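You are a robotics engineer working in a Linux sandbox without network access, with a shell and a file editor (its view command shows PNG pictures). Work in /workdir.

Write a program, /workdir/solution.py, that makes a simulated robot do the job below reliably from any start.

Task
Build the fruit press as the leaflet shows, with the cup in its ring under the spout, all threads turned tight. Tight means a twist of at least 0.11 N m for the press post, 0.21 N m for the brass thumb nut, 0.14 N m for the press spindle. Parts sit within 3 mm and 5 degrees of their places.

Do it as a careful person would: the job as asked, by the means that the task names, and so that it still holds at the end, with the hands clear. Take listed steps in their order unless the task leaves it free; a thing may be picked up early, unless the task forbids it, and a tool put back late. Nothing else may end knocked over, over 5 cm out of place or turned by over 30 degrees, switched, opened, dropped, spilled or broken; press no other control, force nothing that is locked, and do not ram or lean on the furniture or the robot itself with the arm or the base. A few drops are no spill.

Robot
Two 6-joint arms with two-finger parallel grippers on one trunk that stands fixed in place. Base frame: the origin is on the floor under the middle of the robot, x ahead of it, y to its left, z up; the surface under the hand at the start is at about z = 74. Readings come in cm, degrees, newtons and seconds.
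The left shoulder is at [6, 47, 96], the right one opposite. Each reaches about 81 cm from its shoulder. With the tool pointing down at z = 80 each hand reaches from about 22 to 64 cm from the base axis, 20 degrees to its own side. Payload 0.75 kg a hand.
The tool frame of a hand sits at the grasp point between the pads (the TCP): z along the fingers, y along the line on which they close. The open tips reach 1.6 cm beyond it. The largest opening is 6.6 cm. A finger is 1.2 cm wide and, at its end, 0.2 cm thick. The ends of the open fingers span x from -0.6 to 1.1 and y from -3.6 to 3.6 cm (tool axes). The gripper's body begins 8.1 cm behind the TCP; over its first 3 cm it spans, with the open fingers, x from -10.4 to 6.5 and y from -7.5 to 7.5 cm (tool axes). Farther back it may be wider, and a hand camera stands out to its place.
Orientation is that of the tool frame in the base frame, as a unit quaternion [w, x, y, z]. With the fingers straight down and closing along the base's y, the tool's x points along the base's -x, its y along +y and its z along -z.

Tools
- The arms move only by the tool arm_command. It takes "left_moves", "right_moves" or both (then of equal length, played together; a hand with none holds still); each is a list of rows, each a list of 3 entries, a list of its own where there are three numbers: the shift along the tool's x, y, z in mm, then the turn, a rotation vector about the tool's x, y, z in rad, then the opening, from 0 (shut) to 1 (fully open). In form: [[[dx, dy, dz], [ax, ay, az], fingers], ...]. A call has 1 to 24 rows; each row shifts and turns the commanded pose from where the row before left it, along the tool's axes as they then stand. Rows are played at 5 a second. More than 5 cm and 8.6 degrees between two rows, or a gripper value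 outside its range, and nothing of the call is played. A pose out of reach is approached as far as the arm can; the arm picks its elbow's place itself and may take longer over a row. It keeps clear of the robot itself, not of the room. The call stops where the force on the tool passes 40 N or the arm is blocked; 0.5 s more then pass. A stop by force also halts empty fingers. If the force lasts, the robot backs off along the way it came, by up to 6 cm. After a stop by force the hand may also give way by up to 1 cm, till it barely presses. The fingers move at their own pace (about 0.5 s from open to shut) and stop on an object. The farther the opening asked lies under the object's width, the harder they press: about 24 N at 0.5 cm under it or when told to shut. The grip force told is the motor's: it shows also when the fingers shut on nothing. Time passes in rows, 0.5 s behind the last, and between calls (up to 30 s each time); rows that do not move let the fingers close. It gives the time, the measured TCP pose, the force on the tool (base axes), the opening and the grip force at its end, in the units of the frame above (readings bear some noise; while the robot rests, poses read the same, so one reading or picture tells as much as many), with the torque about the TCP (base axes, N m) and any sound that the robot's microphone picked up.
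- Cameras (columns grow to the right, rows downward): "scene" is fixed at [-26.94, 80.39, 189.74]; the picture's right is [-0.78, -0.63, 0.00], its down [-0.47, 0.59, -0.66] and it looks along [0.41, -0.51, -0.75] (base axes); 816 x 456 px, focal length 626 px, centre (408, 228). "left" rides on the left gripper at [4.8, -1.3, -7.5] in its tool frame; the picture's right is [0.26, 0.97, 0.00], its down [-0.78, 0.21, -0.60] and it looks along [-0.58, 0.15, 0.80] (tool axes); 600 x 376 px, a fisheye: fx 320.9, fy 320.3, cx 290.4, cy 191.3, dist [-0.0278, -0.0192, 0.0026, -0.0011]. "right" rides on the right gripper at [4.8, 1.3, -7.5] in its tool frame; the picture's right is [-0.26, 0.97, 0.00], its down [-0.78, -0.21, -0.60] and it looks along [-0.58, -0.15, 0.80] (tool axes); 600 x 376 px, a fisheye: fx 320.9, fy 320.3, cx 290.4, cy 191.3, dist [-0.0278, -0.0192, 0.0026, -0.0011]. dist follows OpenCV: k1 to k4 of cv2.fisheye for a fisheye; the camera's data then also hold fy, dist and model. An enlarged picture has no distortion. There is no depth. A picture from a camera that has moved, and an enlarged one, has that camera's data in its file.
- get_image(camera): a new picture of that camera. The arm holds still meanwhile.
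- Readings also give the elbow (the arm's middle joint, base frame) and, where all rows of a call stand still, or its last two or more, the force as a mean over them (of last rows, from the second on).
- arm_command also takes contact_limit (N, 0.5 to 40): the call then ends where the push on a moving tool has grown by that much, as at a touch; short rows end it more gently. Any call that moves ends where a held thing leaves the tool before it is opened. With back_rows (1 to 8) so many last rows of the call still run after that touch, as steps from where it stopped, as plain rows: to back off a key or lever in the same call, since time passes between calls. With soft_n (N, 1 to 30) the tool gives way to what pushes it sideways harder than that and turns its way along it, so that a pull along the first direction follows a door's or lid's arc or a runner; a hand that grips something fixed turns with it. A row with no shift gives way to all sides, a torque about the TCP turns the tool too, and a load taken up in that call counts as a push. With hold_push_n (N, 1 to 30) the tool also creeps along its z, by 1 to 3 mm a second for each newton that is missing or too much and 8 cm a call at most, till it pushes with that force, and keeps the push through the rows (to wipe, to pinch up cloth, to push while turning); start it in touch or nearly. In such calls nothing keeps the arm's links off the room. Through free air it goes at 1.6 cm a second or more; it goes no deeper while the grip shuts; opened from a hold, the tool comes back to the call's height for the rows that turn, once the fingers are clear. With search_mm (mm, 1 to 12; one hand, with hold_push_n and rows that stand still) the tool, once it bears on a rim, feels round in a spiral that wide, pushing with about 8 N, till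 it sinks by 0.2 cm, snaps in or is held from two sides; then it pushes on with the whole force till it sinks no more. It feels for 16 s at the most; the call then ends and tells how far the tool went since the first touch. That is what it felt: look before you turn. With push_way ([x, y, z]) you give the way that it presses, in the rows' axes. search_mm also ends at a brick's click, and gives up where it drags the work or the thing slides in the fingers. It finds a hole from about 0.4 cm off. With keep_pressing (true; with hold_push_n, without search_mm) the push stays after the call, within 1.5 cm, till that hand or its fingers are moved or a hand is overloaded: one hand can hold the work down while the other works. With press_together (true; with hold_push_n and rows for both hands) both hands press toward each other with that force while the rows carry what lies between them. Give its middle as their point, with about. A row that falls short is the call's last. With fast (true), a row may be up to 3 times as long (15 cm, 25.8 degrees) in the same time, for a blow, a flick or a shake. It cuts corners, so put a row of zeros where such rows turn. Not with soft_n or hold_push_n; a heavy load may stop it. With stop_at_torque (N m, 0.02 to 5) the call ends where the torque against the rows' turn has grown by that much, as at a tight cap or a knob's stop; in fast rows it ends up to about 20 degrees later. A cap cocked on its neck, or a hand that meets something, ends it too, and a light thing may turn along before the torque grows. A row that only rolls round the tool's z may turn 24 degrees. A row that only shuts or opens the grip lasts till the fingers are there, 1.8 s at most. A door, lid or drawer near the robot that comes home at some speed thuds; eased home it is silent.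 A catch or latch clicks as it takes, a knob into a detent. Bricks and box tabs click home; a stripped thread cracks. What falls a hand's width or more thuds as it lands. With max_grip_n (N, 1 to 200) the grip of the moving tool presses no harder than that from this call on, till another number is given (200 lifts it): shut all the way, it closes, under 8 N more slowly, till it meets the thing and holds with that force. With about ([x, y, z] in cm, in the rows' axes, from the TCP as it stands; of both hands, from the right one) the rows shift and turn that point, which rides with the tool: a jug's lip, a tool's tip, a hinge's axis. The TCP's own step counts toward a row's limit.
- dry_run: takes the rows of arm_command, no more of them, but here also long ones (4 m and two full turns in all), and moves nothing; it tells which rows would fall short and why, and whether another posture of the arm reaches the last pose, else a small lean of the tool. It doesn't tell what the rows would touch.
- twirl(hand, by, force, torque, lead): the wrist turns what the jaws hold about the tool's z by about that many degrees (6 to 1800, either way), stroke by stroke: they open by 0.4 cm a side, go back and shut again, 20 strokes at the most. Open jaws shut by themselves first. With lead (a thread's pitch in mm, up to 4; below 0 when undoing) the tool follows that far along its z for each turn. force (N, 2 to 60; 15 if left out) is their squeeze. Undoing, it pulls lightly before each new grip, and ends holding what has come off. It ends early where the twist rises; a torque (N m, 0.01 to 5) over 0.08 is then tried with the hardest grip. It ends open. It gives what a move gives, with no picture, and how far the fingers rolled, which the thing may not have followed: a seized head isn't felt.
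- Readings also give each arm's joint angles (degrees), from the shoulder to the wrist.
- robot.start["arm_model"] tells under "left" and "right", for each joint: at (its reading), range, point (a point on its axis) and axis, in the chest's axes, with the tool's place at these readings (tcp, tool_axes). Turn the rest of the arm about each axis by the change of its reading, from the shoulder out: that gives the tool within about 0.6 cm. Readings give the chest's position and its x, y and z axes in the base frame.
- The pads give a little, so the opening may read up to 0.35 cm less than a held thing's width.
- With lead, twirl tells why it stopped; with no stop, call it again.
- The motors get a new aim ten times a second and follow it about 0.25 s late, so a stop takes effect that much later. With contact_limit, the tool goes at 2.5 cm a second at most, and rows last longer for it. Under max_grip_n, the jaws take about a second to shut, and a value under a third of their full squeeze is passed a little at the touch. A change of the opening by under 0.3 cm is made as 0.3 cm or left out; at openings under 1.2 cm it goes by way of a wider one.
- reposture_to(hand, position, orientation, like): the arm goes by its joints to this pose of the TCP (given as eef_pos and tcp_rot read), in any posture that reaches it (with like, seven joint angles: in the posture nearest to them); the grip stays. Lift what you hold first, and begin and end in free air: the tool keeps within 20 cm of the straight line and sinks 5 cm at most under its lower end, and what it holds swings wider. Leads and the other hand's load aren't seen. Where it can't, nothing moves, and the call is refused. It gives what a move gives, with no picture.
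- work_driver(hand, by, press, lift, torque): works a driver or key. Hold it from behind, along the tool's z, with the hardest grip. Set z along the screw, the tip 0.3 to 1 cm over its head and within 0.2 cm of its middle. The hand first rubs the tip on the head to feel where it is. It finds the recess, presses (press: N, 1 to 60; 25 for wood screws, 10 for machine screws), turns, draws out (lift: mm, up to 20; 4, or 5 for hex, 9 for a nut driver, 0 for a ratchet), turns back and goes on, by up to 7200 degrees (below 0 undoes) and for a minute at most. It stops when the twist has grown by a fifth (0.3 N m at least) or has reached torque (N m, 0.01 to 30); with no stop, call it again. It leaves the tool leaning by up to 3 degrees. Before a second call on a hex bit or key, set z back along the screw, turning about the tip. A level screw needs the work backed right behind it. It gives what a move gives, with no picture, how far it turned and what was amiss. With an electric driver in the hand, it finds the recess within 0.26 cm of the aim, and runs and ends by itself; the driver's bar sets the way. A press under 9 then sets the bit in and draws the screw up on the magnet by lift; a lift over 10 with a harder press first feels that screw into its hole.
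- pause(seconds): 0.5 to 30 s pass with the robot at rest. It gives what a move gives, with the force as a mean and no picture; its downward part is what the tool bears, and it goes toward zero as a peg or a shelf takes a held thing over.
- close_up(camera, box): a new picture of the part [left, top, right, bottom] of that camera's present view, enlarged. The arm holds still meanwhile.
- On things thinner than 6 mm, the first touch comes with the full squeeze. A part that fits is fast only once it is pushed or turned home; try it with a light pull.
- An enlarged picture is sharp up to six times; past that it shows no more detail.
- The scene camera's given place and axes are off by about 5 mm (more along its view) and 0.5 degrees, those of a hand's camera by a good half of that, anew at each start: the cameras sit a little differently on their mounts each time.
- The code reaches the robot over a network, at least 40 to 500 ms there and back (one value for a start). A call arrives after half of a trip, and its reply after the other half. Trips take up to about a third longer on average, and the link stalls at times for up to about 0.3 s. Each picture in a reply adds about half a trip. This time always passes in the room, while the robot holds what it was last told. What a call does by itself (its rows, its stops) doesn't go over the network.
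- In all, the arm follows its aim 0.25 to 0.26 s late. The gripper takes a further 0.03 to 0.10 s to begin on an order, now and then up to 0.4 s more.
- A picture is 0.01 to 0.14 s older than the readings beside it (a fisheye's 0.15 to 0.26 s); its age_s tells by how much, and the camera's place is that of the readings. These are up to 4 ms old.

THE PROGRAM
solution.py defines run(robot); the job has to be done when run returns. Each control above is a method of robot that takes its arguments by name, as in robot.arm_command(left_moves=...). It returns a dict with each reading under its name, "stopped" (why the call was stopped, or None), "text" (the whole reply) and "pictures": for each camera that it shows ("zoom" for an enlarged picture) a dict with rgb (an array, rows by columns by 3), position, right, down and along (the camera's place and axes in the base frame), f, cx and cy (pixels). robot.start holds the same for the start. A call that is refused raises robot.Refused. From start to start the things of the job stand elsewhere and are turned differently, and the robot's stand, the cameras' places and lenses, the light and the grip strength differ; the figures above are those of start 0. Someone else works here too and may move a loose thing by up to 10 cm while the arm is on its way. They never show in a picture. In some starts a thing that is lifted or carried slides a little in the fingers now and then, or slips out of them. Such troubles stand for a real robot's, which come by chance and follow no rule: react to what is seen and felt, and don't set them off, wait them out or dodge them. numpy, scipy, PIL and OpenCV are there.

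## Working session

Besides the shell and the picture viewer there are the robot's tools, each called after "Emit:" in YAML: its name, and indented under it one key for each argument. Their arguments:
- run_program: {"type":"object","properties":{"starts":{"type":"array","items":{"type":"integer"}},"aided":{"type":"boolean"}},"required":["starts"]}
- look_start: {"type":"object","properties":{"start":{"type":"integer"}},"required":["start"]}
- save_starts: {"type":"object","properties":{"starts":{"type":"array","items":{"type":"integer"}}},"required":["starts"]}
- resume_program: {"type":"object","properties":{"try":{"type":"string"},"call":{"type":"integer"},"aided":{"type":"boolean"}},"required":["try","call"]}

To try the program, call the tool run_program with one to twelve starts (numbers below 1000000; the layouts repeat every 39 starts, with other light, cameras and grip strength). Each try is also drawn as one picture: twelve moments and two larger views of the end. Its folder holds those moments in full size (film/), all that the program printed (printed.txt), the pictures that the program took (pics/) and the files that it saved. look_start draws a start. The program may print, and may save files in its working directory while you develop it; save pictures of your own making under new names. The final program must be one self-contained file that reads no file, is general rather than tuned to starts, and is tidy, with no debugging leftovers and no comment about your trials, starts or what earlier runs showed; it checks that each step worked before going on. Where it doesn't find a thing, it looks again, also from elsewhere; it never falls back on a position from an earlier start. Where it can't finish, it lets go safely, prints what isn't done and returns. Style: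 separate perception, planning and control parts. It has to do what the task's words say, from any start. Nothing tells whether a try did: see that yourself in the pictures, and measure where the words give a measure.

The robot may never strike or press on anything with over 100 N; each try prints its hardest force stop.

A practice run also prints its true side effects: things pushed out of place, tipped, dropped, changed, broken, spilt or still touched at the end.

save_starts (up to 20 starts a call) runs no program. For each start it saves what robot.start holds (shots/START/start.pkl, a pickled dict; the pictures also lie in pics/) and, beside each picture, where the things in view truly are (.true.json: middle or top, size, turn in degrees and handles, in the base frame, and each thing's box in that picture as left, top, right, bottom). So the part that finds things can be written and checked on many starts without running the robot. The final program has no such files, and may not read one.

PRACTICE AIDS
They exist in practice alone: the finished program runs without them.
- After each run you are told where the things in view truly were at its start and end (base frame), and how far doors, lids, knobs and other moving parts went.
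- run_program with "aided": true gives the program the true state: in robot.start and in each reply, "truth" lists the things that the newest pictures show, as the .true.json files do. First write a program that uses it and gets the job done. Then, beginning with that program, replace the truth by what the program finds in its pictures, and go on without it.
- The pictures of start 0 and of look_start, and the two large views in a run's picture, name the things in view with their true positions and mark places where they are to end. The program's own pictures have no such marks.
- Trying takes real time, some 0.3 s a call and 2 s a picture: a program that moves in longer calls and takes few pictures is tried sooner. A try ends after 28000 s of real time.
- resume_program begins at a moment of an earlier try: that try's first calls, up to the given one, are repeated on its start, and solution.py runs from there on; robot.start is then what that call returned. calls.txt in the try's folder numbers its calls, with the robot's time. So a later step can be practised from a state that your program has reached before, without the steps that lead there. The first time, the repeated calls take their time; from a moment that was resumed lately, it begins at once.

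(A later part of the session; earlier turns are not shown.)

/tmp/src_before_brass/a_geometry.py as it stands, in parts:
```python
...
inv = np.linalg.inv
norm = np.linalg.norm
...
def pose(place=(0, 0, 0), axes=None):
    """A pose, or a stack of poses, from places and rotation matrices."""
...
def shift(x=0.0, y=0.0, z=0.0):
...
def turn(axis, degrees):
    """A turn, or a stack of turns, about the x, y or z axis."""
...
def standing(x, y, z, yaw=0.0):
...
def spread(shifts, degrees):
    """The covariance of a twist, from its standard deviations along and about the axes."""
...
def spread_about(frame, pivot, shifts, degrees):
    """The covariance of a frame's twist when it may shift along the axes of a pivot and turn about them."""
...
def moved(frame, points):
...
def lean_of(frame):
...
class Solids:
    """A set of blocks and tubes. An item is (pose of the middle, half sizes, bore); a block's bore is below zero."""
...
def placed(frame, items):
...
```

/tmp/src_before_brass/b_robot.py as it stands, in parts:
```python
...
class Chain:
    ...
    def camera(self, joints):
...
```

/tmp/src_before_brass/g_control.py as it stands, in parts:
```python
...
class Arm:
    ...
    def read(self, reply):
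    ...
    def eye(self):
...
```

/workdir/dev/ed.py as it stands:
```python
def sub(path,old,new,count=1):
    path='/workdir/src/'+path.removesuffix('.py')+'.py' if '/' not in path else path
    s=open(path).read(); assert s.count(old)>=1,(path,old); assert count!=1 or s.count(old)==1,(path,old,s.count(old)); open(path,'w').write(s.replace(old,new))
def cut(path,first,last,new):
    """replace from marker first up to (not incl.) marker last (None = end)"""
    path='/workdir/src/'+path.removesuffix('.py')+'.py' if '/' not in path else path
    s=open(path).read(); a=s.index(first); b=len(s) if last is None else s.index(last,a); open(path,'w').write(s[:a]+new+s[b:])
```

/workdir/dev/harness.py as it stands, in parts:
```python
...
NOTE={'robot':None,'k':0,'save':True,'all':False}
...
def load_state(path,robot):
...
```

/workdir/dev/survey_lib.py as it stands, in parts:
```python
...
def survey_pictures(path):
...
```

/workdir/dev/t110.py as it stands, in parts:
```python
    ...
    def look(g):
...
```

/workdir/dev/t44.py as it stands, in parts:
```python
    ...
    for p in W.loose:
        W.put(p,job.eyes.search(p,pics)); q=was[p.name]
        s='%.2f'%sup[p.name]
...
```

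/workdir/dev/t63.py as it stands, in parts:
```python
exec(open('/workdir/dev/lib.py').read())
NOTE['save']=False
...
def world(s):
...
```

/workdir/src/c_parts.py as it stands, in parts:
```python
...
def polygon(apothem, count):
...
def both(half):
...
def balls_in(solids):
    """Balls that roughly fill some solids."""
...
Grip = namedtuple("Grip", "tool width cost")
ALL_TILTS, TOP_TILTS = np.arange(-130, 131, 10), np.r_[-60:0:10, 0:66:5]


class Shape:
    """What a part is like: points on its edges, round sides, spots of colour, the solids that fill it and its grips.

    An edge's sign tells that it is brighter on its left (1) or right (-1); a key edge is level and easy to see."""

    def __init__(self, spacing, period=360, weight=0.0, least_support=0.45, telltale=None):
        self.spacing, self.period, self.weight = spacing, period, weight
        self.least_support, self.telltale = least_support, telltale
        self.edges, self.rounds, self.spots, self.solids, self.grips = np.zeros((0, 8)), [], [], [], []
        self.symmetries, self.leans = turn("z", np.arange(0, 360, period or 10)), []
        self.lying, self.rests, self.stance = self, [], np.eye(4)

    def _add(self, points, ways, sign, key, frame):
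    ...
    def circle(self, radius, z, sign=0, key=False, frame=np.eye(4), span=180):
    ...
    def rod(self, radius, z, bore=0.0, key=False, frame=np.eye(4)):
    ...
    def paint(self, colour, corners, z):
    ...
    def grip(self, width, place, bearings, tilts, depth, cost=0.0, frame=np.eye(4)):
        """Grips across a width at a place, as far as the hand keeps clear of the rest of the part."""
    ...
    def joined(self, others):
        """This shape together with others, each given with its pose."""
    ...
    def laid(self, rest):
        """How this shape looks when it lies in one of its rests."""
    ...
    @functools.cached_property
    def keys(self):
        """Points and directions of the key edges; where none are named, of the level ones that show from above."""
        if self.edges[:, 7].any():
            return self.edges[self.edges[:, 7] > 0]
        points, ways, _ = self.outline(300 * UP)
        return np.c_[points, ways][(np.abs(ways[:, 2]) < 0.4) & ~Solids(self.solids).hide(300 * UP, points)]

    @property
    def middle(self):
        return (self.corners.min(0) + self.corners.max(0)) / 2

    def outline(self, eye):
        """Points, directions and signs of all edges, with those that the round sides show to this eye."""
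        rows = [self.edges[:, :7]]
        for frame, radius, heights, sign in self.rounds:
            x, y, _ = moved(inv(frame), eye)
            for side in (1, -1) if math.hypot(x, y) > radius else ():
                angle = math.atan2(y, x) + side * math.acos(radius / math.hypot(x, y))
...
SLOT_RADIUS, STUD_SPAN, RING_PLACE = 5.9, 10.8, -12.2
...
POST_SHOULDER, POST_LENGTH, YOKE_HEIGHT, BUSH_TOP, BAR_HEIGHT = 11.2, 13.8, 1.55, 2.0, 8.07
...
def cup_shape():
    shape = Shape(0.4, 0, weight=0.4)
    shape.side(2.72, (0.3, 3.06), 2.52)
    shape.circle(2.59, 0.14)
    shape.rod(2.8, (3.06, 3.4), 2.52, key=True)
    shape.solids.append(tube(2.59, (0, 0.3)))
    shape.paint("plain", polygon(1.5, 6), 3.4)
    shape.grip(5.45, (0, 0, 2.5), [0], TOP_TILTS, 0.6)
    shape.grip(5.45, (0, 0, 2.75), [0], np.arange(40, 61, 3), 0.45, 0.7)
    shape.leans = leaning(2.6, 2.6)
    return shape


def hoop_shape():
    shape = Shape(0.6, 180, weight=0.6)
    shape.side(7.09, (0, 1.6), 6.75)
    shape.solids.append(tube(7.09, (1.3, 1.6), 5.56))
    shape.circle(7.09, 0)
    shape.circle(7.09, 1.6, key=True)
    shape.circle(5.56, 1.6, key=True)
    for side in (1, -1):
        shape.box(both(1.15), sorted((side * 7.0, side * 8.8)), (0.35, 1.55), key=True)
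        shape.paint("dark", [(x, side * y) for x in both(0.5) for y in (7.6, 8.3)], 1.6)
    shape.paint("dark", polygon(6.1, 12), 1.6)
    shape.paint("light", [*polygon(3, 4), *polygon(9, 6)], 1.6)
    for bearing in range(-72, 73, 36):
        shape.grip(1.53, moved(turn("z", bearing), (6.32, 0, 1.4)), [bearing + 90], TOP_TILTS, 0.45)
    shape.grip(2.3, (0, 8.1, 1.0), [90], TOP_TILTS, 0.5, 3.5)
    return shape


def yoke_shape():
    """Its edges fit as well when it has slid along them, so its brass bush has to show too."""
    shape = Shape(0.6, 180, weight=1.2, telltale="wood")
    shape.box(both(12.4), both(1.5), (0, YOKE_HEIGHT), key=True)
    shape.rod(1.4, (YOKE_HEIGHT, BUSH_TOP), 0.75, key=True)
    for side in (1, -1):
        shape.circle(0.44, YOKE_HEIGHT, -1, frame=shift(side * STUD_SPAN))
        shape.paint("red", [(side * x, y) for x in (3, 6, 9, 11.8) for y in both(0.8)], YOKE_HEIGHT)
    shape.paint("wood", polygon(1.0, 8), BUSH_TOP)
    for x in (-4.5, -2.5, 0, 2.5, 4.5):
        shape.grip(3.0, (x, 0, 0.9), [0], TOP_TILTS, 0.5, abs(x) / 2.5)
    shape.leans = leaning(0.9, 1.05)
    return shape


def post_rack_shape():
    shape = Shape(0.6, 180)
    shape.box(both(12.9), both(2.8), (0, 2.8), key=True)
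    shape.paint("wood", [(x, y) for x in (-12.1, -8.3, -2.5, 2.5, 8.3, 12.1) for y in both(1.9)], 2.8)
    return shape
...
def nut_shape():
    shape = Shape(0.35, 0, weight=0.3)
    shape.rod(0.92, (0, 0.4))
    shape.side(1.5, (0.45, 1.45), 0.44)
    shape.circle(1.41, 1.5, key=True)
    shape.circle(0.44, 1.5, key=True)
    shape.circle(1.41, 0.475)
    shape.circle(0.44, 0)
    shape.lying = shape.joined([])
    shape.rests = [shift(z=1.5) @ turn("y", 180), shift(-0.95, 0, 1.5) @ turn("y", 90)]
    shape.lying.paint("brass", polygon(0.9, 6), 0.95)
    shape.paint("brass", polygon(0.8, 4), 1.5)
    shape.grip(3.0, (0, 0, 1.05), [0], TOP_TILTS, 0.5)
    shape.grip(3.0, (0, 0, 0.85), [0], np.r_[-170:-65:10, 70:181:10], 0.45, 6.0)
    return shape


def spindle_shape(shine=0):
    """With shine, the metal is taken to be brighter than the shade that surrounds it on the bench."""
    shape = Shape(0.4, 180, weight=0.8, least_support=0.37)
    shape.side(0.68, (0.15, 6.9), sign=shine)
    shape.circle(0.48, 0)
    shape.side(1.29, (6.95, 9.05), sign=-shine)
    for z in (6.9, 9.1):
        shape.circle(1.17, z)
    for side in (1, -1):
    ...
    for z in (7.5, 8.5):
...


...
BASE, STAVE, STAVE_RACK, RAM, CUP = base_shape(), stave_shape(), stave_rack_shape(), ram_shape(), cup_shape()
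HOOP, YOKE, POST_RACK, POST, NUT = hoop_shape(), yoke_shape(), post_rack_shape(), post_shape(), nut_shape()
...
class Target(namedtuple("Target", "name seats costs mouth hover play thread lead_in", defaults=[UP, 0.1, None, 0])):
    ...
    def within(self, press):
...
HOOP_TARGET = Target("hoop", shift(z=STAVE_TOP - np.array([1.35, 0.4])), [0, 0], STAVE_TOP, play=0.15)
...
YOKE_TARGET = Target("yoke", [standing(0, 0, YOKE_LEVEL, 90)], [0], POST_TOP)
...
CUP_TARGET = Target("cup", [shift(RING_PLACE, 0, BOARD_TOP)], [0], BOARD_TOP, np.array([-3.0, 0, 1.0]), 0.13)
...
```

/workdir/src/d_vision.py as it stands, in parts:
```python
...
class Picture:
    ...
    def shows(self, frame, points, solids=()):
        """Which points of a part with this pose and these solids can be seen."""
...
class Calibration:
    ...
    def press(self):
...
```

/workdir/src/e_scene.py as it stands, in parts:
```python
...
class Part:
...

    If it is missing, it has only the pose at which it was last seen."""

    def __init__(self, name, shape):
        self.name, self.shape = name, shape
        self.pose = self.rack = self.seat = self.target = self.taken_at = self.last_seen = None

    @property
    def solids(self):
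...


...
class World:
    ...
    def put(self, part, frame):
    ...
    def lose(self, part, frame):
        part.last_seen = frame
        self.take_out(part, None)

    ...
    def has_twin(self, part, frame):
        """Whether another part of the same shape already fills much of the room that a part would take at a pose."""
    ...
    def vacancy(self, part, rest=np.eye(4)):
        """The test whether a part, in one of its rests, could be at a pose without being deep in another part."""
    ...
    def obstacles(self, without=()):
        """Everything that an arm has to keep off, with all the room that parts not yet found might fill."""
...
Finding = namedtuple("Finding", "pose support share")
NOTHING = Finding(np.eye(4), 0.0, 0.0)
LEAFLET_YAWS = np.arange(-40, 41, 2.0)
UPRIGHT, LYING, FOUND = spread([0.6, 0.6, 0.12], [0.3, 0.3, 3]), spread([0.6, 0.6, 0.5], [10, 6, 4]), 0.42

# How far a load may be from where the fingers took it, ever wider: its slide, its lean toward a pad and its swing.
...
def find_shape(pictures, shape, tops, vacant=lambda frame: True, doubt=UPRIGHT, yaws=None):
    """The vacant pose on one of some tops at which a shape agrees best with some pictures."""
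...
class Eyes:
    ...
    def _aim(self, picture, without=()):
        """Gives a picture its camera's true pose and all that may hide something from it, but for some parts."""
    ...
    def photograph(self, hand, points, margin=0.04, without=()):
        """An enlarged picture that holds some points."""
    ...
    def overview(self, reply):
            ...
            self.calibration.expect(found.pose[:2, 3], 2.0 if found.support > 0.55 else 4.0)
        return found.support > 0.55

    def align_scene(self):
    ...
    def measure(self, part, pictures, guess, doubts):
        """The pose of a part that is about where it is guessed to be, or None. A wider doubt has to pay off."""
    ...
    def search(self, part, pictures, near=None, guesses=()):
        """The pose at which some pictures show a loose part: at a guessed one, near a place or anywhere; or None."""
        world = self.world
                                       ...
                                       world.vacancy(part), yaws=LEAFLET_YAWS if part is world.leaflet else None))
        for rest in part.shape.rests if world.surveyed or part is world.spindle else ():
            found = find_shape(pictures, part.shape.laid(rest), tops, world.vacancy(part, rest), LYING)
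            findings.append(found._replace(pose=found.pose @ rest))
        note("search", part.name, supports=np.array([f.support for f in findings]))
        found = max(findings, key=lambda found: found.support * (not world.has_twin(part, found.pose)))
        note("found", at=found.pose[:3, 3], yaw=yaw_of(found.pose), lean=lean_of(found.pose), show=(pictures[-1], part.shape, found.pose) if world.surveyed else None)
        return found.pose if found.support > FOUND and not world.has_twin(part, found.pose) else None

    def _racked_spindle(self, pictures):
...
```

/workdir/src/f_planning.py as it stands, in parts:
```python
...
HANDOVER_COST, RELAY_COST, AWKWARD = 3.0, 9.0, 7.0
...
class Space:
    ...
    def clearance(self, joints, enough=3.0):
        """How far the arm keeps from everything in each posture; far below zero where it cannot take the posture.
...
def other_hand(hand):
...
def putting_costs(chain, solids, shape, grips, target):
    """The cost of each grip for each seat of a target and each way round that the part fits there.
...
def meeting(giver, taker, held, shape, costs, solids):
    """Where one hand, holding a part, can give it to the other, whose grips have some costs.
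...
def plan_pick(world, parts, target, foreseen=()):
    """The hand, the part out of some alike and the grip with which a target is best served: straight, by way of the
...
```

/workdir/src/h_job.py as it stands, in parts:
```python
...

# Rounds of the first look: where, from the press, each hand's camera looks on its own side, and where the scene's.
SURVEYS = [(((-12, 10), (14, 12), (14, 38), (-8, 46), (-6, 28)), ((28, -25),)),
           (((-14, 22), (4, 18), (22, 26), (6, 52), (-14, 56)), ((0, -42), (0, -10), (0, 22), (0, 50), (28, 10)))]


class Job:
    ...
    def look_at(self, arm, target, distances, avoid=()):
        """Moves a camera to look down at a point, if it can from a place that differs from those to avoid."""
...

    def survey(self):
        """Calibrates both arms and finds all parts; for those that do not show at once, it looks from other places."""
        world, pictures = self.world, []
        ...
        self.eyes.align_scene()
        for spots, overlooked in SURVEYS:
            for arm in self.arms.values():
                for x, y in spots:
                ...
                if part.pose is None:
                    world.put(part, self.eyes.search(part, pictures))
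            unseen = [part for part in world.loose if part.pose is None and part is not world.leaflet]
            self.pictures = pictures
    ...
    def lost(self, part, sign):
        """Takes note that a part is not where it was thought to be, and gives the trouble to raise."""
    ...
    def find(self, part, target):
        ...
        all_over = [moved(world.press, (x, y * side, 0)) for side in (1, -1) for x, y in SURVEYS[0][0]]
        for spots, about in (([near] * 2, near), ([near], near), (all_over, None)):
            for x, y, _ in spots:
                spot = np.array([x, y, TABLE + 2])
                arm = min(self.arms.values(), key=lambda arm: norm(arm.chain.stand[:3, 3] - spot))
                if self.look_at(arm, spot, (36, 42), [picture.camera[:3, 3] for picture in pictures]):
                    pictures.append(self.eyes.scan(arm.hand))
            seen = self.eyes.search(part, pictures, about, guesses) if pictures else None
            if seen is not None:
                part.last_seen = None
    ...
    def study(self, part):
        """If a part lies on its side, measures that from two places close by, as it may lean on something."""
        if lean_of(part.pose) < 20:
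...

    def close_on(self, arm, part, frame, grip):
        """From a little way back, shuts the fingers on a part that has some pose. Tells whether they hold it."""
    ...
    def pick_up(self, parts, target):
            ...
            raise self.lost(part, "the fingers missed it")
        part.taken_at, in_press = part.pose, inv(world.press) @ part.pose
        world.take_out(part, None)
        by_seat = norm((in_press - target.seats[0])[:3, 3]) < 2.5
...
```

View /tmp/m.png

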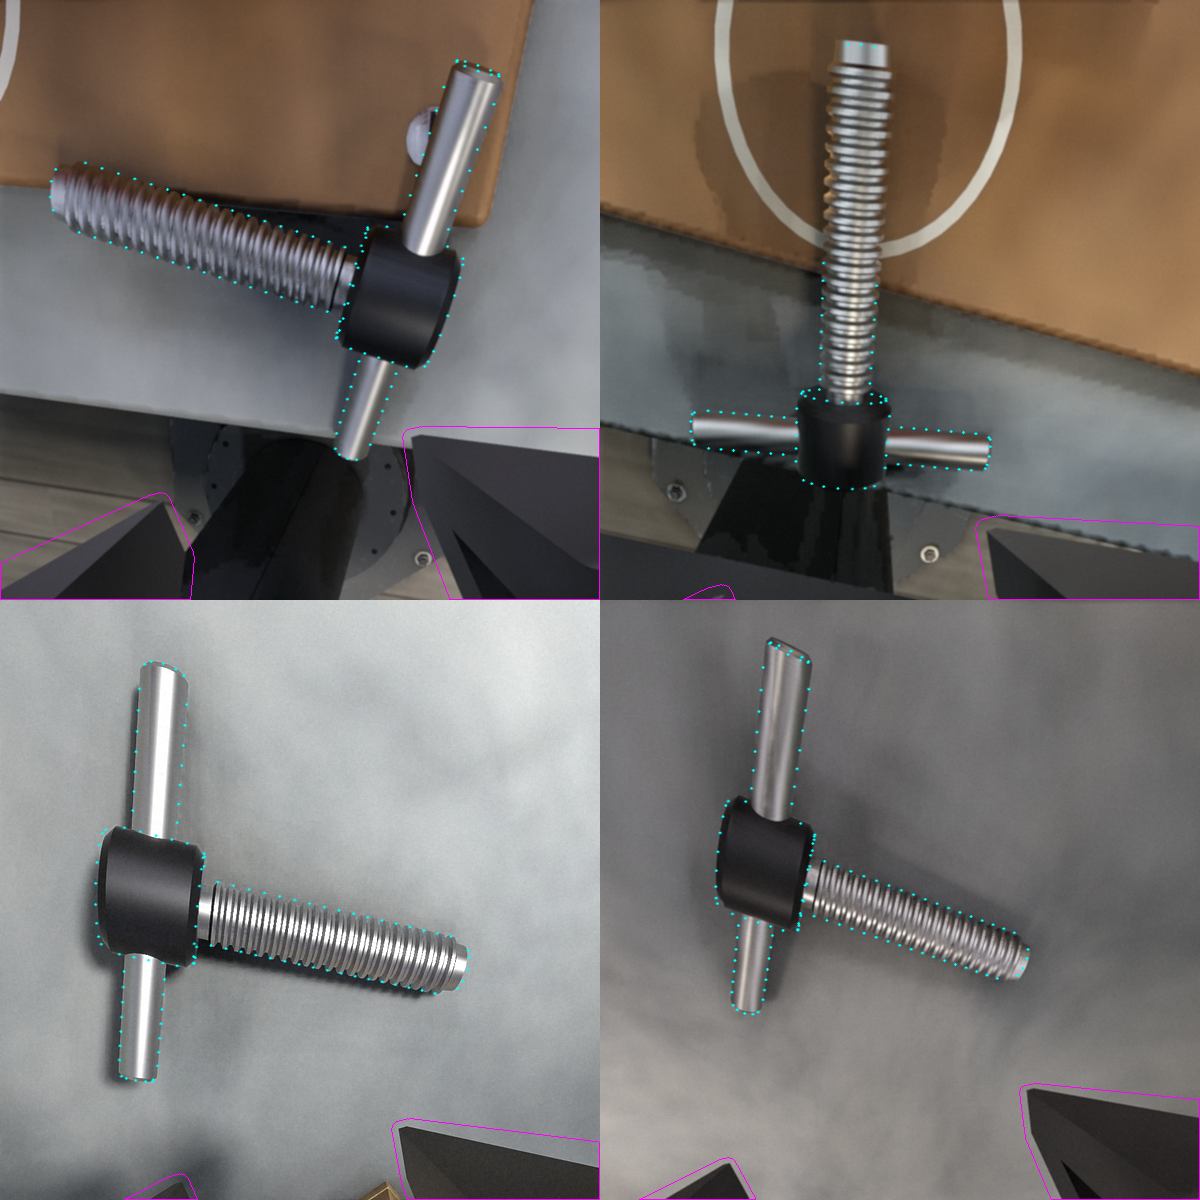

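```bash
cd /workdir; cat > /tmp/e.py <<'E'
exec(open('/workdir/dev/ed.py').read())
sub('c_parts','least_support=0.37','least_support=0.35')
sub('e_scene','''UPRIGHT, LYING, FOUND = spread([0.6, 0.6, 0.12], [0.3, 0.3, 3]), spread([0.6, 0.6, 0.5], [10, 6, 4]), 0.42
''','''UPRIGHT, LYING = spread([0.6, 0.6, 0.12], [0.3, 0.3, 3]), spread([0.6, 0.6, 0.5], [10, 6, 4])

# The support at which a part counts as found, and at which a likeness is worth a closer look.
FOUND, FAINT = 0.42, 0.22
''')
sub('e_scene','''        """The pose at which some pictures show a loose part: at a guessed one, near a place or anywhere; or None."""''','''        """The best likeness of a loose part in some pictures: at a guessed pose, near a place or anywhere."""''')
sub('e_scene','''        found = max(findings, key=lambda found: found.support * (not world.has_twin(part, found.pose)))
''','''        found = max((found for found in findings if not world.has_twin(part, found.pose)), key=lambda found: found.support, default=NOTHING)
''')
sub('e_scene','''        return found.pose if found.support > FOUND and not world.has_twin(part, found.pose) else None
''','''        return found
''')
sub('h_job','''    def survey(self):
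''','''    def scrutinise(self, part, frame):
        """The pose of a part as measured from two places close by, or None if it does not have about the given one."""
        middle, pictures = moved(frame, part.shape.middle), []
        arm = self.nearest(middle)
        for _ in range(2):
            if self.look_at(arm, middle, (17, 20, 24, 32), [picture.camera[:3, 3] for picture in pictures]):
                pictures.append(self.eyes.photograph(arm.hand, moved(frame, part.shape.corners), 0.1, [part]))
        for shifts, degrees in ((0.7, 7), (0.3, 4)):
            if frame is not None:
                frame = self.eyes.measure(part, pictures, frame, [spread_about(frame, pose(middle), shifts, degrees)])
        return frame

    def recognise(self, part, found, least):
        """The pose of a finding that has some least support, or None. A faint one has to bear a look from close by."""
        if found.support < least:
            return None
        return found.pose if found.support > FOUND else self.scrutinise(part, found.pose)

    def survey(self):
''')
sub('h_job','''        for spots, overlooked in SURVEYS:
''','''        for spots, overlooked, least in SURVEYS:
''')
sub('h_job','''                    world.put(part, self.eyes.search(part, pictures))
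''','''                    world.put(part, self.recognise(part, self.eyes.search(part, pictures), FOUND if part is world.leaflet else least))
''')
sub('h_job','''# Rounds of the first look: where, from the press, each hand's camera looks on its own side, and where the scene's.
SURVEYS = [(((-12, 10), (14, 12), (14, 38), (-8, 46), (-6, 28)), ((28, -25),)),
           (((-14, 22), (4, 18), (22, 26), (6, 52), (-14, 56)), ((0, -42), (0, -10), (0, 22), (0, 50), (28, 10)))]
''','''# Rounds of the first look: where, from the press, each hand's camera looks on its own side, where the scene's camera
# looks, and the least support of a finding that is followed up.
SURVEYS = [(((-12, 10), (14, 12), (14, 38), (-8, 46), (-6, 28)), ((28, -25),), FOUND),
           (((-14, 22), (4, 18), (22, 26), (6, 52), (-14, 56)), ((0, -42), (0, -10), (0, 22), (0, 50), (28, 10)), FAINT)]
''')
sub('h_job','''        for spots, about in (([near] * 2, near), ([near], near), (all_over, None)):
''','''        for spots, about, least in (([near] * 2, near, FOUND), ([near], near, FAINT), (all_over, None, FAINT)):
''')
sub('h_job','''                arm = min(self.arms.values(), key=lambda arm: norm(arm.chain.stand[:3, 3] - spot))
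''','''                arm = self.nearest(spot)
''')
sub('h_job','''            seen = self.eyes.search(part, pictures, about, guesses) if pictures else None
''','''            seen = self.recognise(part, self.eyes.search(part, pictures, about, guesses), least) if pictures else None
''')
cut('h_job','''        """If a part lies on its side, measures that from two places''','''    def close_on(''','''        """If a part does not stand upright, measures it from close by, as it may lean on something."""
        seen = self.scrutinise(part, part.pose) if lean_of(part.pose) > 20 else part.pose
        if seen is None:
            raise self.lost(part, "it no longer lies where it did")
        part.pose = seen

''')
sub('h_job','''    @property
    def holder(self):
''','''    def nearest(self, place):
        return min(self.arms.values(), key=lambda arm: norm(arm.chain.stand[:3, 3] - place))

    @property
    def holder(self):
''')
E
python /tmp/e.py; sed -i 's/W.put(p,job.eyes.search(p,pics)); q=/fd=job.eyes.search(p,pics); W.put(p,fd.pose if fd.support>FOUND else None); q=/' dev/t44.py
ls runs/043_start156 runs/043_start156/state; grep -n "yoke" runs/043_start156/notes.txt | tail -22 | cut -c1-170; ls runs/043_start156/show | tail -22
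```

```text
runs/043_start156:
calls.pkl
calls.txt
cases
film
film.png
notes.txt
pics
printed.txt
show
solution.py
state

runs/043_start156/state:
102_s54.pkl
127_s18.pkl
148_s-18.pkl
171_s-54.pkl
191_s-90.pkl
212_s-126.pkl
235_s-162.pkl
260_s162.pkl
281_s126.pkl
310_s90.pkl
333_hoop.pkl
356_ram.pkl
470_leftpost.pkl
585_rightpost.pkl
599_stuckyoke.pkl
610_stuckyoke.pkl
639_stuckyoke.pkl
665_stuckyoke.pkl
691_stuckyoke.pkl
698_stuckyoke.pkl
71_survey.pkl
448:[596] closed yoke width=3.05 wanted=3.00 error=[ 0.11 -0.02  0.1  -0.06 -0.05  0.14] grip=26.20
450:[597] seat yoke cost=0.30 seat=0
452:[599] trouble the yoke has left the fingers 
453:[608] search yoke supports=[0.08 0.44]
455:[608] pick yoke left cost=0.57 gap=0.55 width=3.00 at=[0. 0. 1.] tilt=0.09
456:[610] locate yoke support=0.31 colour=1.00 seen=148 err=[-1.11  0.51  0.07 -0.    0.59  5.23]
457:[610] trouble the yoke has to be found again: it is no longer where it was 
458:[617] search yoke supports=[0.22 0.22]
460:[619] search yoke supports=[0.25 0.24]
462:[639] search yoke supports=[0.25 0.21]
464:[639] trouble the yoke is not found 
465:[643] search yoke supports=[0.21 0.18]
467:[645] search yoke supports=[0.2 0.2]
469:[665] search yoke supports=[0.21 0.26]
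471:[665] trouble the yoke is not found 
472:[669] search yoke supports=[0.17 0.29]
474:[671] search yoke supports=[0.19 0.2 ]
476:[691] search yoke supports=[0.2  0.21]
478:[691] trouble the yoke is not found 
479:[695] search yoke supports=[0.2  0.64]
481:[695] pick yoke left cost=0.18 gap=0.55 width=3.00 at=[-0.03  0.    0.99] tilt=19.91
482:[698] locate yoke support=0.66 colour=0.00 seen=170 err=[ 0.33 -0.11  0.2  -0.38 -1.11 -0.37]
0544_anchor_left.jpg
0545_anchor_right.jpg
0545_measure_post2_left.jpg
0545_measure_post2_right.jpg
0584_anchor_left.jpg
0585_anchor_right.jpg
0585_measure_post2_left.jpg
0585_measure_post2_right.jpg
0591_locate_yoke.jpg
0608_found.jpg
0610_locate_yoke.jpg
0617_found.jpg
0619_found.jpg
0639_found.jpg
0643_found.jpg
0645_found.jpg
0665_found.jpg
0669_found.jpg
0671_found.jpg
0691_found.jpg
0695_found.jpg
0698_locate_yoke.jpg
```

```bash
cd /workdir; python - <<'E'
import cv2,numpy as np
F='runs/043_start156/show/'
ims=[cv2.resize(cv2.imread(F+n),(600,600)) for n in ('0610_locate_yoke.jpg','0698_locate_yoke.jpg','0695_found.jpg','0591_locate_yoke.jpg')]
cv2.imwrite('/tmp/m.png',np.vstack([np.hstack(ims[:2]),np.hstack(ims[2:])]))
E
```

```text
(no output)
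```

View /tmp/m.png

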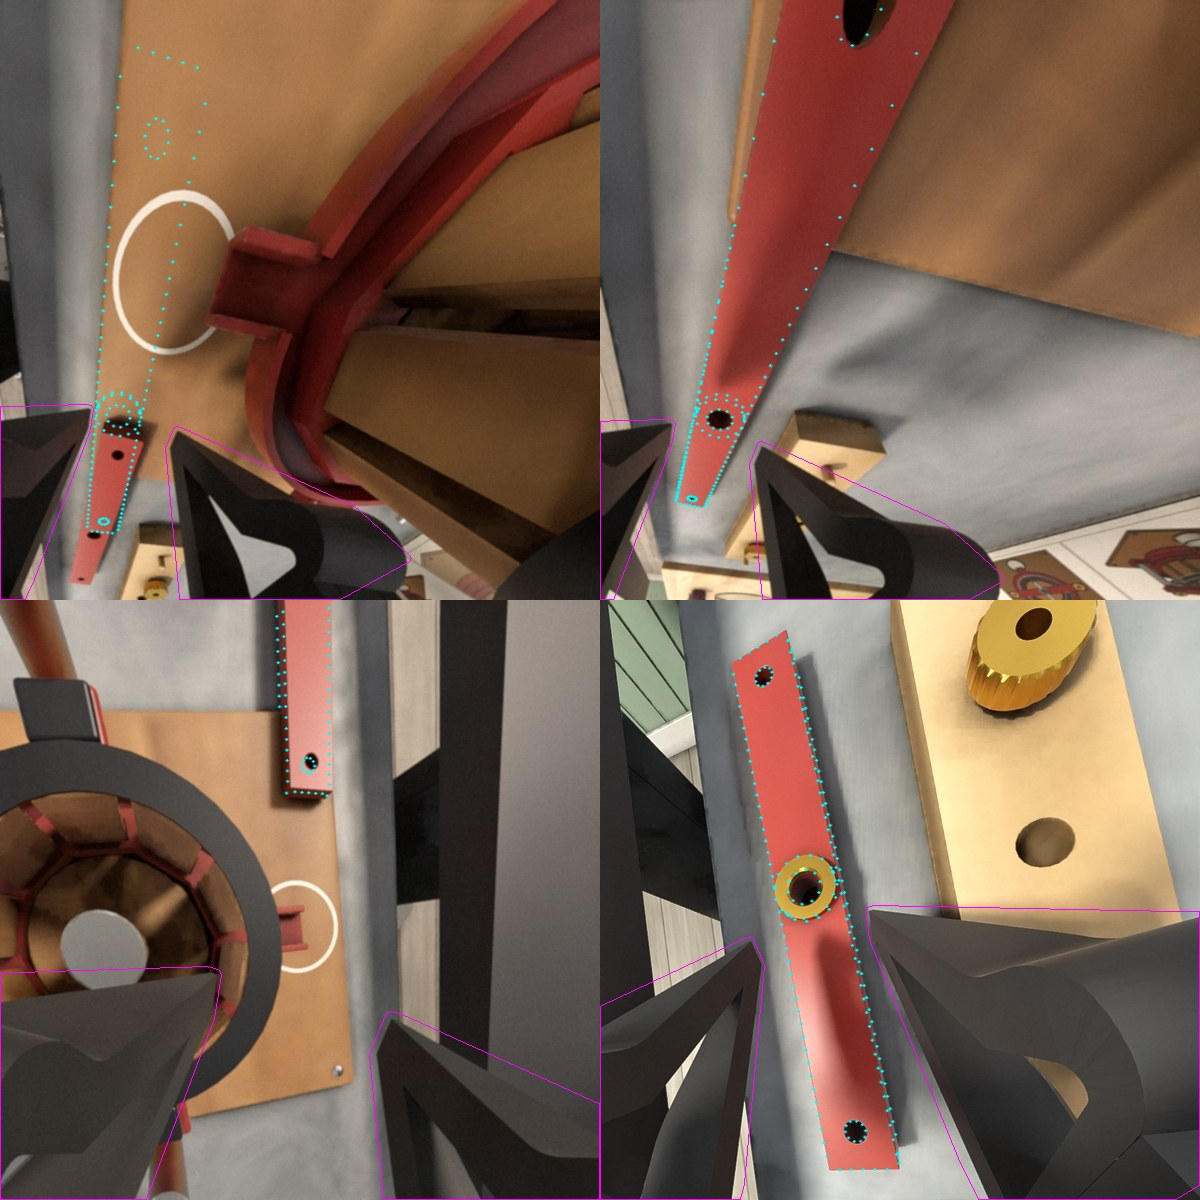

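```bash
cd /workdir; export OMP_NUM_THREADS=1 OPENBLAS_NUM_THREADS=1; cp -r src /tmp/src_before_flip; cat > /tmp/e.py <<'E'
exec(open('/workdir/dev/ed.py').read())
sub('c_parts','''ALL_TILTS, TOP_TILTS = np.arange(-130, 131, 10), np.r_[-60:0:10, 0:66:5]
''','''ALL_TILTS, TOP_TILTS, UNDER_TILTS = np.arange(-130, 131, 10), np.r_[-60:0:10, 0:66:5], np.arange(70, 291, 10)

# The cost of a grip that serves only to take up a part that has fallen over.
RESCUE = 6.0
''')
sub('c_parts','''np.r_[-170:-65:10, 70:181:10], 0.45, 6.0)''','''UNDER_TILTS, 0.45, RESCUE)''')
sub('c_parts','''    shape.paint("plain", polygon(1.5, 6), 3.4)
    shape.grip(5.45, (0, 0, 2.5), [0], TOP_TILTS, 0.6)
''','''    shape.paint("plain", polygon(1.5, 6), 3.4)
    shape.rests = [shift(z=3.4) @ turn("y", 180), shift(-1.7, 0, 2.78) @ turn("y", 88)]
    shape.grip(5.45, (0, 0, 1.1), [0], UNDER_TILTS, 0.6, RESCUE)
    shape.grip(5.45, (0, 0, 2.5), [0], TOP_TILTS, 0.6)
''')
sub('c_parts','''    shape.grip(2.3, (0, 8.1, 1.0), [90], TOP_TILTS, 0.5, 3.5)
''','''    shape.grip(2.3, (0, 8.1, 1.0), [90], TOP_TILTS, 0.5, 3.5)
    shape.grip(2.3, (0, 8.0, 0.9), [90], UNDER_TILTS, 0.4, RESCUE)
    shape.rests = [shift(z=1.6) @ turn("y", 180)]
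''')
sub('c_parts','''    shape.rod(1.4, (YOKE_HEIGHT, BUSH_TOP), 0.75, key=True)
    for side in (1, -1):
        shape.circle(0.44, YOKE_HEIGHT, -1, frame=shift(side * STUD_SPAN))
        shape.paint("red", [(side * x, y) for x in (3, 6, 9, 11.8) for y in both(0.8)], YOKE_HEIGHT)
    shape.paint("wood", polygon(1.0, 8), BUSH_TOP)
    for x in (-4.5, -2.5, 0, 2.5, 4.5):
        shape.grip(3.0, (x, 0, 0.9), [0], TOP_TILTS, 0.5, abs(x) / 2.5)
''','''    shape.rod(1.4, (YOKE_HEIGHT, BUSH_TOP), 0.75, key=True)
    shape.circle(0.75, 0)
    for x, z in itertools.product(both(STUD_SPAN), (0, YOKE_HEIGHT)):
        shape.circle(0.44, z, -1 if z else 1, frame=shift(x))
    shape.lying = shape.joined([])
    shape.rests = [shift(z=BUSH_TOP) @ turn("x", 180), shift(0, 0.8, 1.5) @ turn("x", 90)]
    shape.lying.paint("red", [(side * x, 0) for side in (1, -1) for x in (1.1, 1.3, 3, 6, 9, 11.8)], 0.3)
    shape.paint("red", [(side * x, y) for side in (1, -1) for x in (3, 6, 9, 11.8) for y in both(0.8)], YOKE_HEIGHT)
    shape.paint("wood", polygon(1.0, 8), BUSH_TOP)
    for x in (-4.5, -2.5, 0, 2.5, 4.5):
        shape.grip(3.0, (x, 0, 0.9), [0], TOP_TILTS, 0.5, abs(x) / 2.5)
    for x in both(2.5):
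        shape.grip(3.0, (x, 0, 0.65), [0], UNDER_TILTS, 0.5, RESCUE)
        shape.grip(YOKE_HEIGHT, (1.1 * x, 0, 0.4), [0], TOP_TILTS, 0.6, RESCUE, shift(z=YOKE_HEIGHT / 2) @ turn("x", 90))
''')
E
python /tmp/e.py; cat > dev/t112.py <<'E'
exec(open('/workdir/dev/survey_lib.py').read())
print([len(s.grips) for s in (YOKE,HOOP,CUP,NUT)])
for path in sorted(sum((glob.glob('/workdir/runs/'+a+'/state/*_survey*') for a in sys.argv[1:]),[])):
    job,pics=survey_pictures(path); W=job.world; out=[]; t=time.process_time()
    def note(*w,**k):
        if w[0]=='search': out.append('%s %s'%(w[1],k['supports'].round(2)))
    for p in (W.yoke,W.hoop,W.cup):
        near=p.pose[:3,3]; ps=sorted(pics,key=lambda q:-job.eyes._aim(q,[p]).shows(p.pose,p.shape.edges[:,:3]).mean())[:2]
        job.eyes.search(p,ps,near)
    print(path.split('/')[3],*out,'%.0fs'%(time.process_time()-t),flush=True)
E
timeout 550 python dev/t112.py '043*' '042*'
```

```text
[130, 86, 50, 43]
042_start123 yoke [0.78 0.74 0.59] hoop [0.72 0.58] cup [0.61 0.79 0.61] 9s
042_start127 yoke [0.74 0.65 0.45] hoop [0.69 0.62] cup [0.77 0.72 0.53] 10s
042_start132 yoke [0.75 0.63 0.57] hoop [0.67 0.61] cup [0.63 0.78 0.57] 9s
042_start134 yoke [0.77 0.73 0.54] hoop [0.69 0.61] cup [0.85 0.72 0.43] 11s
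042_start136 yoke [0.82 0.7  0.38] hoop [0.75 0.59] cup [0.84 0.74 0.5 ] 9s
042_start139 yoke [0.81 0.84 0.36] hoop [0.7  0.63] cup [0.82 0.76 0.63] 10s
042_start141 yoke [0.77 0.77 0.56] hoop [0.68 0.59] cup [0.71 0.67 0.51] 9s
042_start143 yoke [0.87 0.76 0.12] hoop [0.63 0.6 ] cup [0.76 0.67 0.43] 9s
042_start146 yoke [0.78 0.73 0.59] hoop [0.7  0.57] cup [0.85 0.78 0.67] 8s
042_start150 yoke [0.75 0.74 0.53] hoop [0.73 0.59] cup [0.78 0.63 0.6 ] 9s
042_start152 yoke [0.73 0.72 0.55] hoop [0.66 0.58] cup [0.7  0.66 0.55] 10s
042_start153 yoke [0.74 0.68 0.67] hoop [0.69 0.61] cup [0.65 0.66 0.49] 9s
043_start156 yoke [0.87 0.79 0.61] hoop [0.76 0.63] cup [0.77 0.74 0.44] 9s
043_start162 yoke [0.77 0.77 0.63] hoop [0.73 0.65] cup [0.65 0.66 0.55] 9s
043_start166 yoke [0.7  0.71 0.46] hoop [0.65 0.57] cup [0.71 0.73 0.75] 8s
043_start167 yoke [0.72 0.78 0.54] hoop [0.71 0.63] cup [0.77 0.67 0.67] 10s
043_start168 yoke [0.79 0.76 0.67] hoop [0.65 0.54] cup [0.71 0.74 0.59] 9s
043_start173 yoke [0.86 0.72 0.43] hoop [0.74 0.61] cup [0.84 0.73 0.53] 11s
043_start175 yoke [0.73 0.61 0.6 ] hoop [0.57 0.56] cup [0.8  0.73 0.39] 9s
043_start178 yoke [0.72 0.83 0.15] hoop [0.71 0.61] cup [0.76 0.72 0.62] 8s
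043_start180 yoke [0.68 0.74 0.58] hoop [0.67 0.58] cup [0.78 0.63 0.59] 10s
043_start182 yoke [0.88 0.78 0.52] hoop [0.72 0.64] cup [0.61 0.68 0.69] 8s
043_start192 yoke [0.78 0.73 0.64] hoop [0.66 0.59] cup [0.69 0.6  0.56] 9s
```

```bash
cd /workdir; export OMP_NUM_THREADS=1 OPENBLAS_NUM_THREADS=1; cat > /tmp/e.py <<'E'
exec(open('/workdir/dev/ed.py').read())
sub('c_parts','''shape.rests = [shift(z=3.4)''','''shape.overturns = [shift(z=3.4)''')
sub('c_parts','''shape.rests = [shift(z=1.6)''','''shape.overturns = [shift(z=1.6)''')
sub('c_parts','''shape.rests = [shift(z=BUSH_TOP)''','''shape.overturns = [shift(z=BUSH_TOP)''')
sub('c_parts','''        self.lying, self.rests, self.stance = self, [], np.eye(4)''','''        self.lying, self.rests, self.overturns, self.stance = self, [], [], np.eye(4)''')
sub('c_parts','''a key edge is level and easy to see."""''','''a key edge is level and easy to see.
    Rests are the ways in which a slender part may lie, overturns those in which a squat one lies only after a fall."""''')
sub('c_parts','''for x in (1.1, 1.3, 3, 6, 9, 11.8)], 0.3)''','''for x in (1.0, 1.1, 1.2, 1.3, 3, 6, 9, 11.8)], 0.3)''')
sub('e_scene','''self.taken_at = self.last_seen = None
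''','''self.taken_at = self.last_seen = None
        self.fallen = False
''')
sub('e_scene','''    If it is missing, it has only the pose at which it was last seen."""''','''    If it is missing, it has only the pose at which it was last seen; if it had been in a hand, it may have fallen."""''')
sub('e_scene','''        part.last_seen = frame
''','''        part.last_seen, part.fallen = frame, part.taken_at is not None
''')
cut('e_scene','''        for rest in part.shape.rests if world.surveyed''','''        note("search"''','''        rests = [(rest, 1.0) for rest in part.shape.rests if world.surveyed or part is world.spindle]
        for rest, weight in rests + [(rest, 0.85) for rest in part.shape.overturns if part.fallen]:
            found = find_shape(pictures, part.shape.laid(rest), tops, world.vacancy(part, rest), LYING)
            findings.append(Finding(found.pose @ rest, weight * found.support, found.share))
''')
sub('h_job','''        """If a part does not stand upright, measures it from close by, as it may lean on something."""
        seen = self.scrutinise(part, part.pose) if lean_of(part.pose) > 20 else part.pose
''','''        """If a part has fallen or does not stand upright, measures it from close by, as it may lean on something."""
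        seen = self.scrutinise(part, part.pose) if part.fallen or lean_of(part.pose) > 20 else part.pose
''')
sub('h_job','''        part.taken_at, in_press = part.pose, inv(world.press) @ part.pose
''','''        part.taken_at, part.fallen, in_press = part.pose, False, inv(world.press) @ part.pose
''')
E
python /tmp/e.py; cat dev/t63.py | head -30; cat > dev/t113.py <<'E'
exec(open('/workdir/dev/lib.py').read()); NOTE['save']=False
# plan test for overturned parts
rng=np.random.default_rng(1)
for run in sys.argv[1:]:
  for name,st,tg in (('hoop','s90',HOOP_TARGET),('yoke','rightpost',YOKE_TARGET),('cup','rightpost',CUP_TARGET)):
    job=load_state(glob.glob(f'/workdir/runs/{run}/state/*_{st}.pkl')[0],None); W=job.world; part=getattr(W,name); out=[]; t=time.process_time()
    for rest in part.shape.overturns*(4//len(part.shape.overturns)):
        for _ in range(200):
            fr=W.press@standing(rng.uniform(-18,5),rng.uniform(-40,40),0,rng.uniform(0,360)); b=balls_in(placed(rest,part.shape.solids))
            if Solids(W.obstacles([part])[1:]).clearance(moved(fr,b[:,:3])[None],b[:,3],2)[0]>1: break
        part.pose=fr@rest; p=plan_pick(W,[part],tg); s='%.1f'%p.cost
        if np.isfinite(p.cost):
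            ch=W.calibration.chains; part.pose=None; g=Grip(p.grip.tool,p.grip.width,0); oh=other_hand(p.hand)
            own=putting_costs(ch[p.hand],W.obstacles(),part.shape,[g],tg.within(W.press)).min()
            costs=putting_costs(ch[oh],W.obstacles(),part.shape,part.shape.grips,tg.within(W.press)).min((1,2))
            m=meeting(ch[p.hand],ch[oh],g,part.shape,np.where(costs<AWKWARD-1,costs,np.inf),W.obstacles())
            gc=np.array([x.cost for x in part.shape.grips]); m2=m or meeting(ch[p.hand],ch[oh],g,part.shape,np.where(gc<AWKWARD-1,gc,np.inf),W.obstacles())
            s+='/%s'%('own' if own<AWKWARD else 'H%.1f'%m[0] if m else 'h%.1f'%m2[0] if m2 else 'NONE')
        out.append(s)
    print(run,name,out,'%.0fs'%(time.process_time()-t),flush=True)
E
timeout 550 python dev/t113.py 043_start156 043_start162 043_start175 043_start167
```

```text
exec(open('/workdir/dev/lib.py').read())
NOTE['save']=False
B=pickle.load(open('dev/bases.pkl','rb')); LAY=pickle.load(open('dev/layouts.pkl','rb'))
class Cal: pass
def world(s):
    c=Cal(); c.press=standing(*B[s][:2,3],74); c.chains=DRAWN; W=World(c); put_truth(W,LAY[s]); W.surveyed=True; W.leaflet.pose=c.press@shift(25,-28,0)
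    W.spindle.pose=W.post_rack.pose@SPINDLE_SEAT@turn('z',90)
    for f in glob.glob('/workdir/runs/035_*start%d'%s)+glob.glob('/workdir/runs/035_*_%d'%s):
        g=glob.glob(f+'/state/*survey*')
        if g:
            O=load_state(g[0],None).world
            if O.spindle.pose is not None: W.spindle.pose=O.spindle.pose
            if O.leaflet.pose is not None: W.leaflet.pose=O.leaflet.pose
    if os.path.exists('dev/spindles.pkl'): W.spindle.pose=pickle.load(open('dev/spindles.pkl','rb')).get(s,W.spindle.pose)
    return W
def step(W,shape,target):
    out=''; held=None
    for attempt in range(6):
        if held is None:
            pk=plan_pick(W,W.supply(shape),target)
            if not np.isfinite(pk.cost): return out+'NOGRIP'
            out+='%s%.0f'%(pk.hand[0],pk.cost); part=pk.part; held=(pk.hand,pk.grip); W.take_out(part,None)
        hand,grip=held; T=target.within(W.press)
        c=putting_costs(DRAWN[hand],W.obstacles(),shape,[grip],T)[0].min()
        if c<=AWKWARD:
            W.build_in(part,target.home,target); return out+('' if len(out)<3 else '=%.0f'%c)
        o=other_hand(hand); costs=putting_costs(DRAWN[o],W.obstacles(),shape,shape.grips,T).min((1,2))
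        met=meeting(DRAWN[hand],DRAWN[o],grip,shape,np.where(costs<AWKWARD-1,costs,np.inf),W.obstacles())
        if met: held=(o,met[2]); out+='>H'; continue
        spot=plan_rest(W,DRAWN[hand],part,grip,target)
043_start156 hoop ['9.8/H0.4', '9.8/H0.4', '9.8/H0.4', '10.1/H0.4'] 5s
043_start156 yoke ['10.0/H1.0', '10.1/own', '10.2/H1.1', '10.1/H0.9'] 8s
043_start156 cup ['9.3/H0.3', '0.9/own', '9.3/H0.3', '1.7/own'] 9s
043_start162 hoop ['9.9/H0.4', '9.8/H0.4', '9.8/H0.4', '9.8/H0.4'] 3s
043_start162 yoke ['9.9/H0.9', '9.7/H0.6', '9.9/H0.9', '10.0/H0.8'] 9s
043_start162 cup ['9.2/H0.2', '0.7/own', '9.2/H0.2', '0.7/own'] 10s
043_start175 hoop ['9.9/H0.4', '9.9/H0.4', '9.9/H0.4', '10.0/H0.4'] 2s
043_start175 yoke ['9.9/H0.9', '10.0/H0.8', '9.9/H0.9', '10.2/H1.2'] 8s
043_start175 cup ['9.3/H0.3', '0.7/own', '9.3/H0.3', '0.8/own'] 10s
043_start167 hoop ['inf', '10.8/H0.3', '9.8/H0.3', 'inf'] 1s
043_start167 yoke ['11.8/H2.8', '10.0/H0.9', '10.1/H1.1', '12.6/H3.6'] 3s
043_start167 cup ['9.2/H0.2', '0.7/own', '9.2/H0.2', '0.7/own'] 9s
```

```bash
cd /workdir; export OMP_NUM_THREADS=1 OPENBLAS_NUM_THREADS=1; grep -n "^def pointing" -A12 src/a_geometry.py; grep -n "^def pinching" -A8 src/*.py; cat src/g_control.py | sed -n 1,125p
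```

```text
src/b_robot.py:75:def pinching(place, bearing, tilt, depth):
src/b_robot.py-76-    """A tool pose like pointing, with the place between the pads at some depth from their tips."""
src/b_robot.py-77-    return pointing(place, bearing, tilt) @ shift(-PAD_MIDDLE, 0, np.subtract(depth, FINGER_TIP))
src/b_robot.py-78-
src/b_robot.py-79-
src/b_robot.py-80-def finger_section(z):
src/b_robot.py-81-    """A finger's range across (x) and outward from half the opening (y) at a place along it."""
src/b_robot.py-82-    along = [-7.5, -5.6, -4.4, FINGER_TIP]
src/b_robot.py-83-    return [np.interp(z, along, ends) for ends in
# ======================================================================================================================
# Control
# ======================================================================================================================

# The torque (N cm) that bends each joint by a degree: under a light load, and in a hard push.
JOINT_STIFFNESS = np.array([140, 140, 140, 17.5, 17.5, 17.5])
PUSH_STIFFNESS = np.array([120, 400, 400, 110, 200, 17.5])


def tool_reading(reply, hand):
    w, *axis = reply[hand + "_tcp_rot"]
    return from_twist([*reply[hand + "_eef_pos"], *(np.array(axis) / norm(axis) * 2 * math.atan2(norm(axis), w))])


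def joint_reading(reply, hand):
    """The joint readings, sharpened with the finer reading of the tool's pose."""
    joints = np.delete(reply[hand + "_joint angles"], 2).astype(float)
    weights = np.array([1 / 0.01] * 3 + [1 / 0.002] * 3)
    rates = DRAWN[hand].jacobian(joints) * weights[:, None]
    error = to_twist(inv(DRAWN[hand].tool(joints)) @ tool_reading(reply, hand)) * weights
    return joints + np.linalg.solve(rates.T @ rates + np.eye(6) / 0.1 ** 2, rates.T @ error)


def usual_trail(hand, joints, load=0.0):
    """By how much the joints trail their commands when falling (first row) and rising, through friction, the arm's
    weight and that of a load (N)."""
    tools = DRAWN[hand].tool(joints + np.degrees(0.001) * np.eye(7, 6, -1))
    own, outer = ((heights[1:] - heights[0]) / 0.001 for heights in ((tools @ shift(z=z))[:, 2, 3] for z in (-10, 1)))
    friction = [0.16, 0.05, 0.31, 0.18, 0.18, 0.2] + np.abs(own) * [0, 0.015, 0.005, 0.009, 0, 0]
    return own * [0, 0.0224, 0.0141, 0.052, 0.03, 0] + load * outer / JOINT_STIFFNESS + np.outer([-1, 1], friction)


def resampled(path, stations, marks):
    return np.stack([np.interp(marks, stations, angles) for angles in path.T], 1)


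class Slipped(Stuck):
    """A load has left the fingers, last seen at some pose."""

    def __init__(self, part, frame):
        super().__init__(f"the {part.name} has left the fingers")
        self.part, self.frame = part, frame


class Arm:
    """Moves one arm along joint paths.

    Friction makes each joint trail its command, so the command leads it by what it has trailed in that direction."""

    JUMP = np.array([0.13, 0.2, 0.25, 0.45, 0.33, 0.4])
    ROW_GRAIN = np.array([0.01] * 3 + [0.0001] * 3)

    def __init__(self, robot, chain, arms):
        self.robot, self.chain, self.hand, self.arms = robot, chain, chain.hand, arms
        self.extra_trail, self.rising = np.zeros((2, 6)), np.zeros(6, int)
        self.opening = self.sent_opening = FULL_OPENING
        self.load = self.in_tool = self.load_width = self.stopped = None
        self.in_step, self.bias = False, np.eye(4)
        self.read(robot.start)
        self.sent = tool_reading(robot.start, self.hand)

    def read(self, reply):
        self.joints, self.width = joint_reading(reply, self.hand), reply[self.hand + "_gripper_width"]
        self.force, self.torque = (np.array(reply[self.hand + key]) for key in ("_wrist_force", "_ft_torque"))

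    def _take(self, reply):
        """Takes in the readings of both arms, since one that rests still creeps and may lose its load."""
        self.stopped = reply.get("stopped")
        for arm in self.arms.values():
            arm.read(reply)
        for arm in self.arms.values():
            if arm.load and arm.width < arm.load_width - 0.6:
                slipped, arm.load = Slipped(arm.load, arm.load_pose), None
                raise slipped

    @property
    def tool(self):
        return self.chain.tool(self.joints)

    @property
    def eye(self):
        return self.chain.camera(self.joints)[:3, 3]

    @property
    def solids(self):
        return self.chain.solids(self.joints, self.width)

    @property
    def load_pose(self):
        return self.tool @ self.in_tool

    @property
    def grip(self):
        return Grip(inv(self.in_tool), self.load_width, 0)

    @property
    def load_solids(self):
        return placed(self.load_pose, self.load.shape.solids) if self.load else []

    def _trail(self, joints):
        return usual_trail(self.hand, joints, self.load.shape.weight if self.load else 0) + self.extra_trail

    def get_in_step(self):
        """Rows are steps from the robot's commanded pose, which is only known after it was given in full."""
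        command = self.joints + self._trail(self.joints).mean(0)
        tool = DRAWN[self.hand].tool(command)
        try:
            reply = self.robot.reposture_to(hand=self.hand, position=tool[:3, 3].tolist(), orientation=quaternion_of(tool),
                                            like=np.insert(command, 2, 0).tolist())
        except self.robot.Refused:
            return
        self.sent, self.in_step = tool, True
        self._take(reply)

    def _play(self, commands, **options):
        """Sends commanded joint angles as rows, after one that waits for the fingers if their opening is new."""
        sent, rows = self.sent, []
        for tool in [sent] * (self.opening != self.sent_opening) + list(DRAWN[self.hand].tool(commands)):
            far, turned = gap_between(sent, tool)
            for pieces in range(1 + int(max(far / 4.9, turned / 8.5)), 0, -1):
                step = np.round(to_twist(inv(sent) @ tool) / pieces / self.ROW_GRAIN) * self.ROW_GRAIN
                sent = sent @ from_twist(step)
                rows.append(([(10 * step[:3]).tolist(), step[3:].tolist(), min(1.0, self.opening / FULL_OPENING)], sent))
        for first in range(0, len(rows), 24):
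            moves, ends = zip(*rows[first:first + 24])
```

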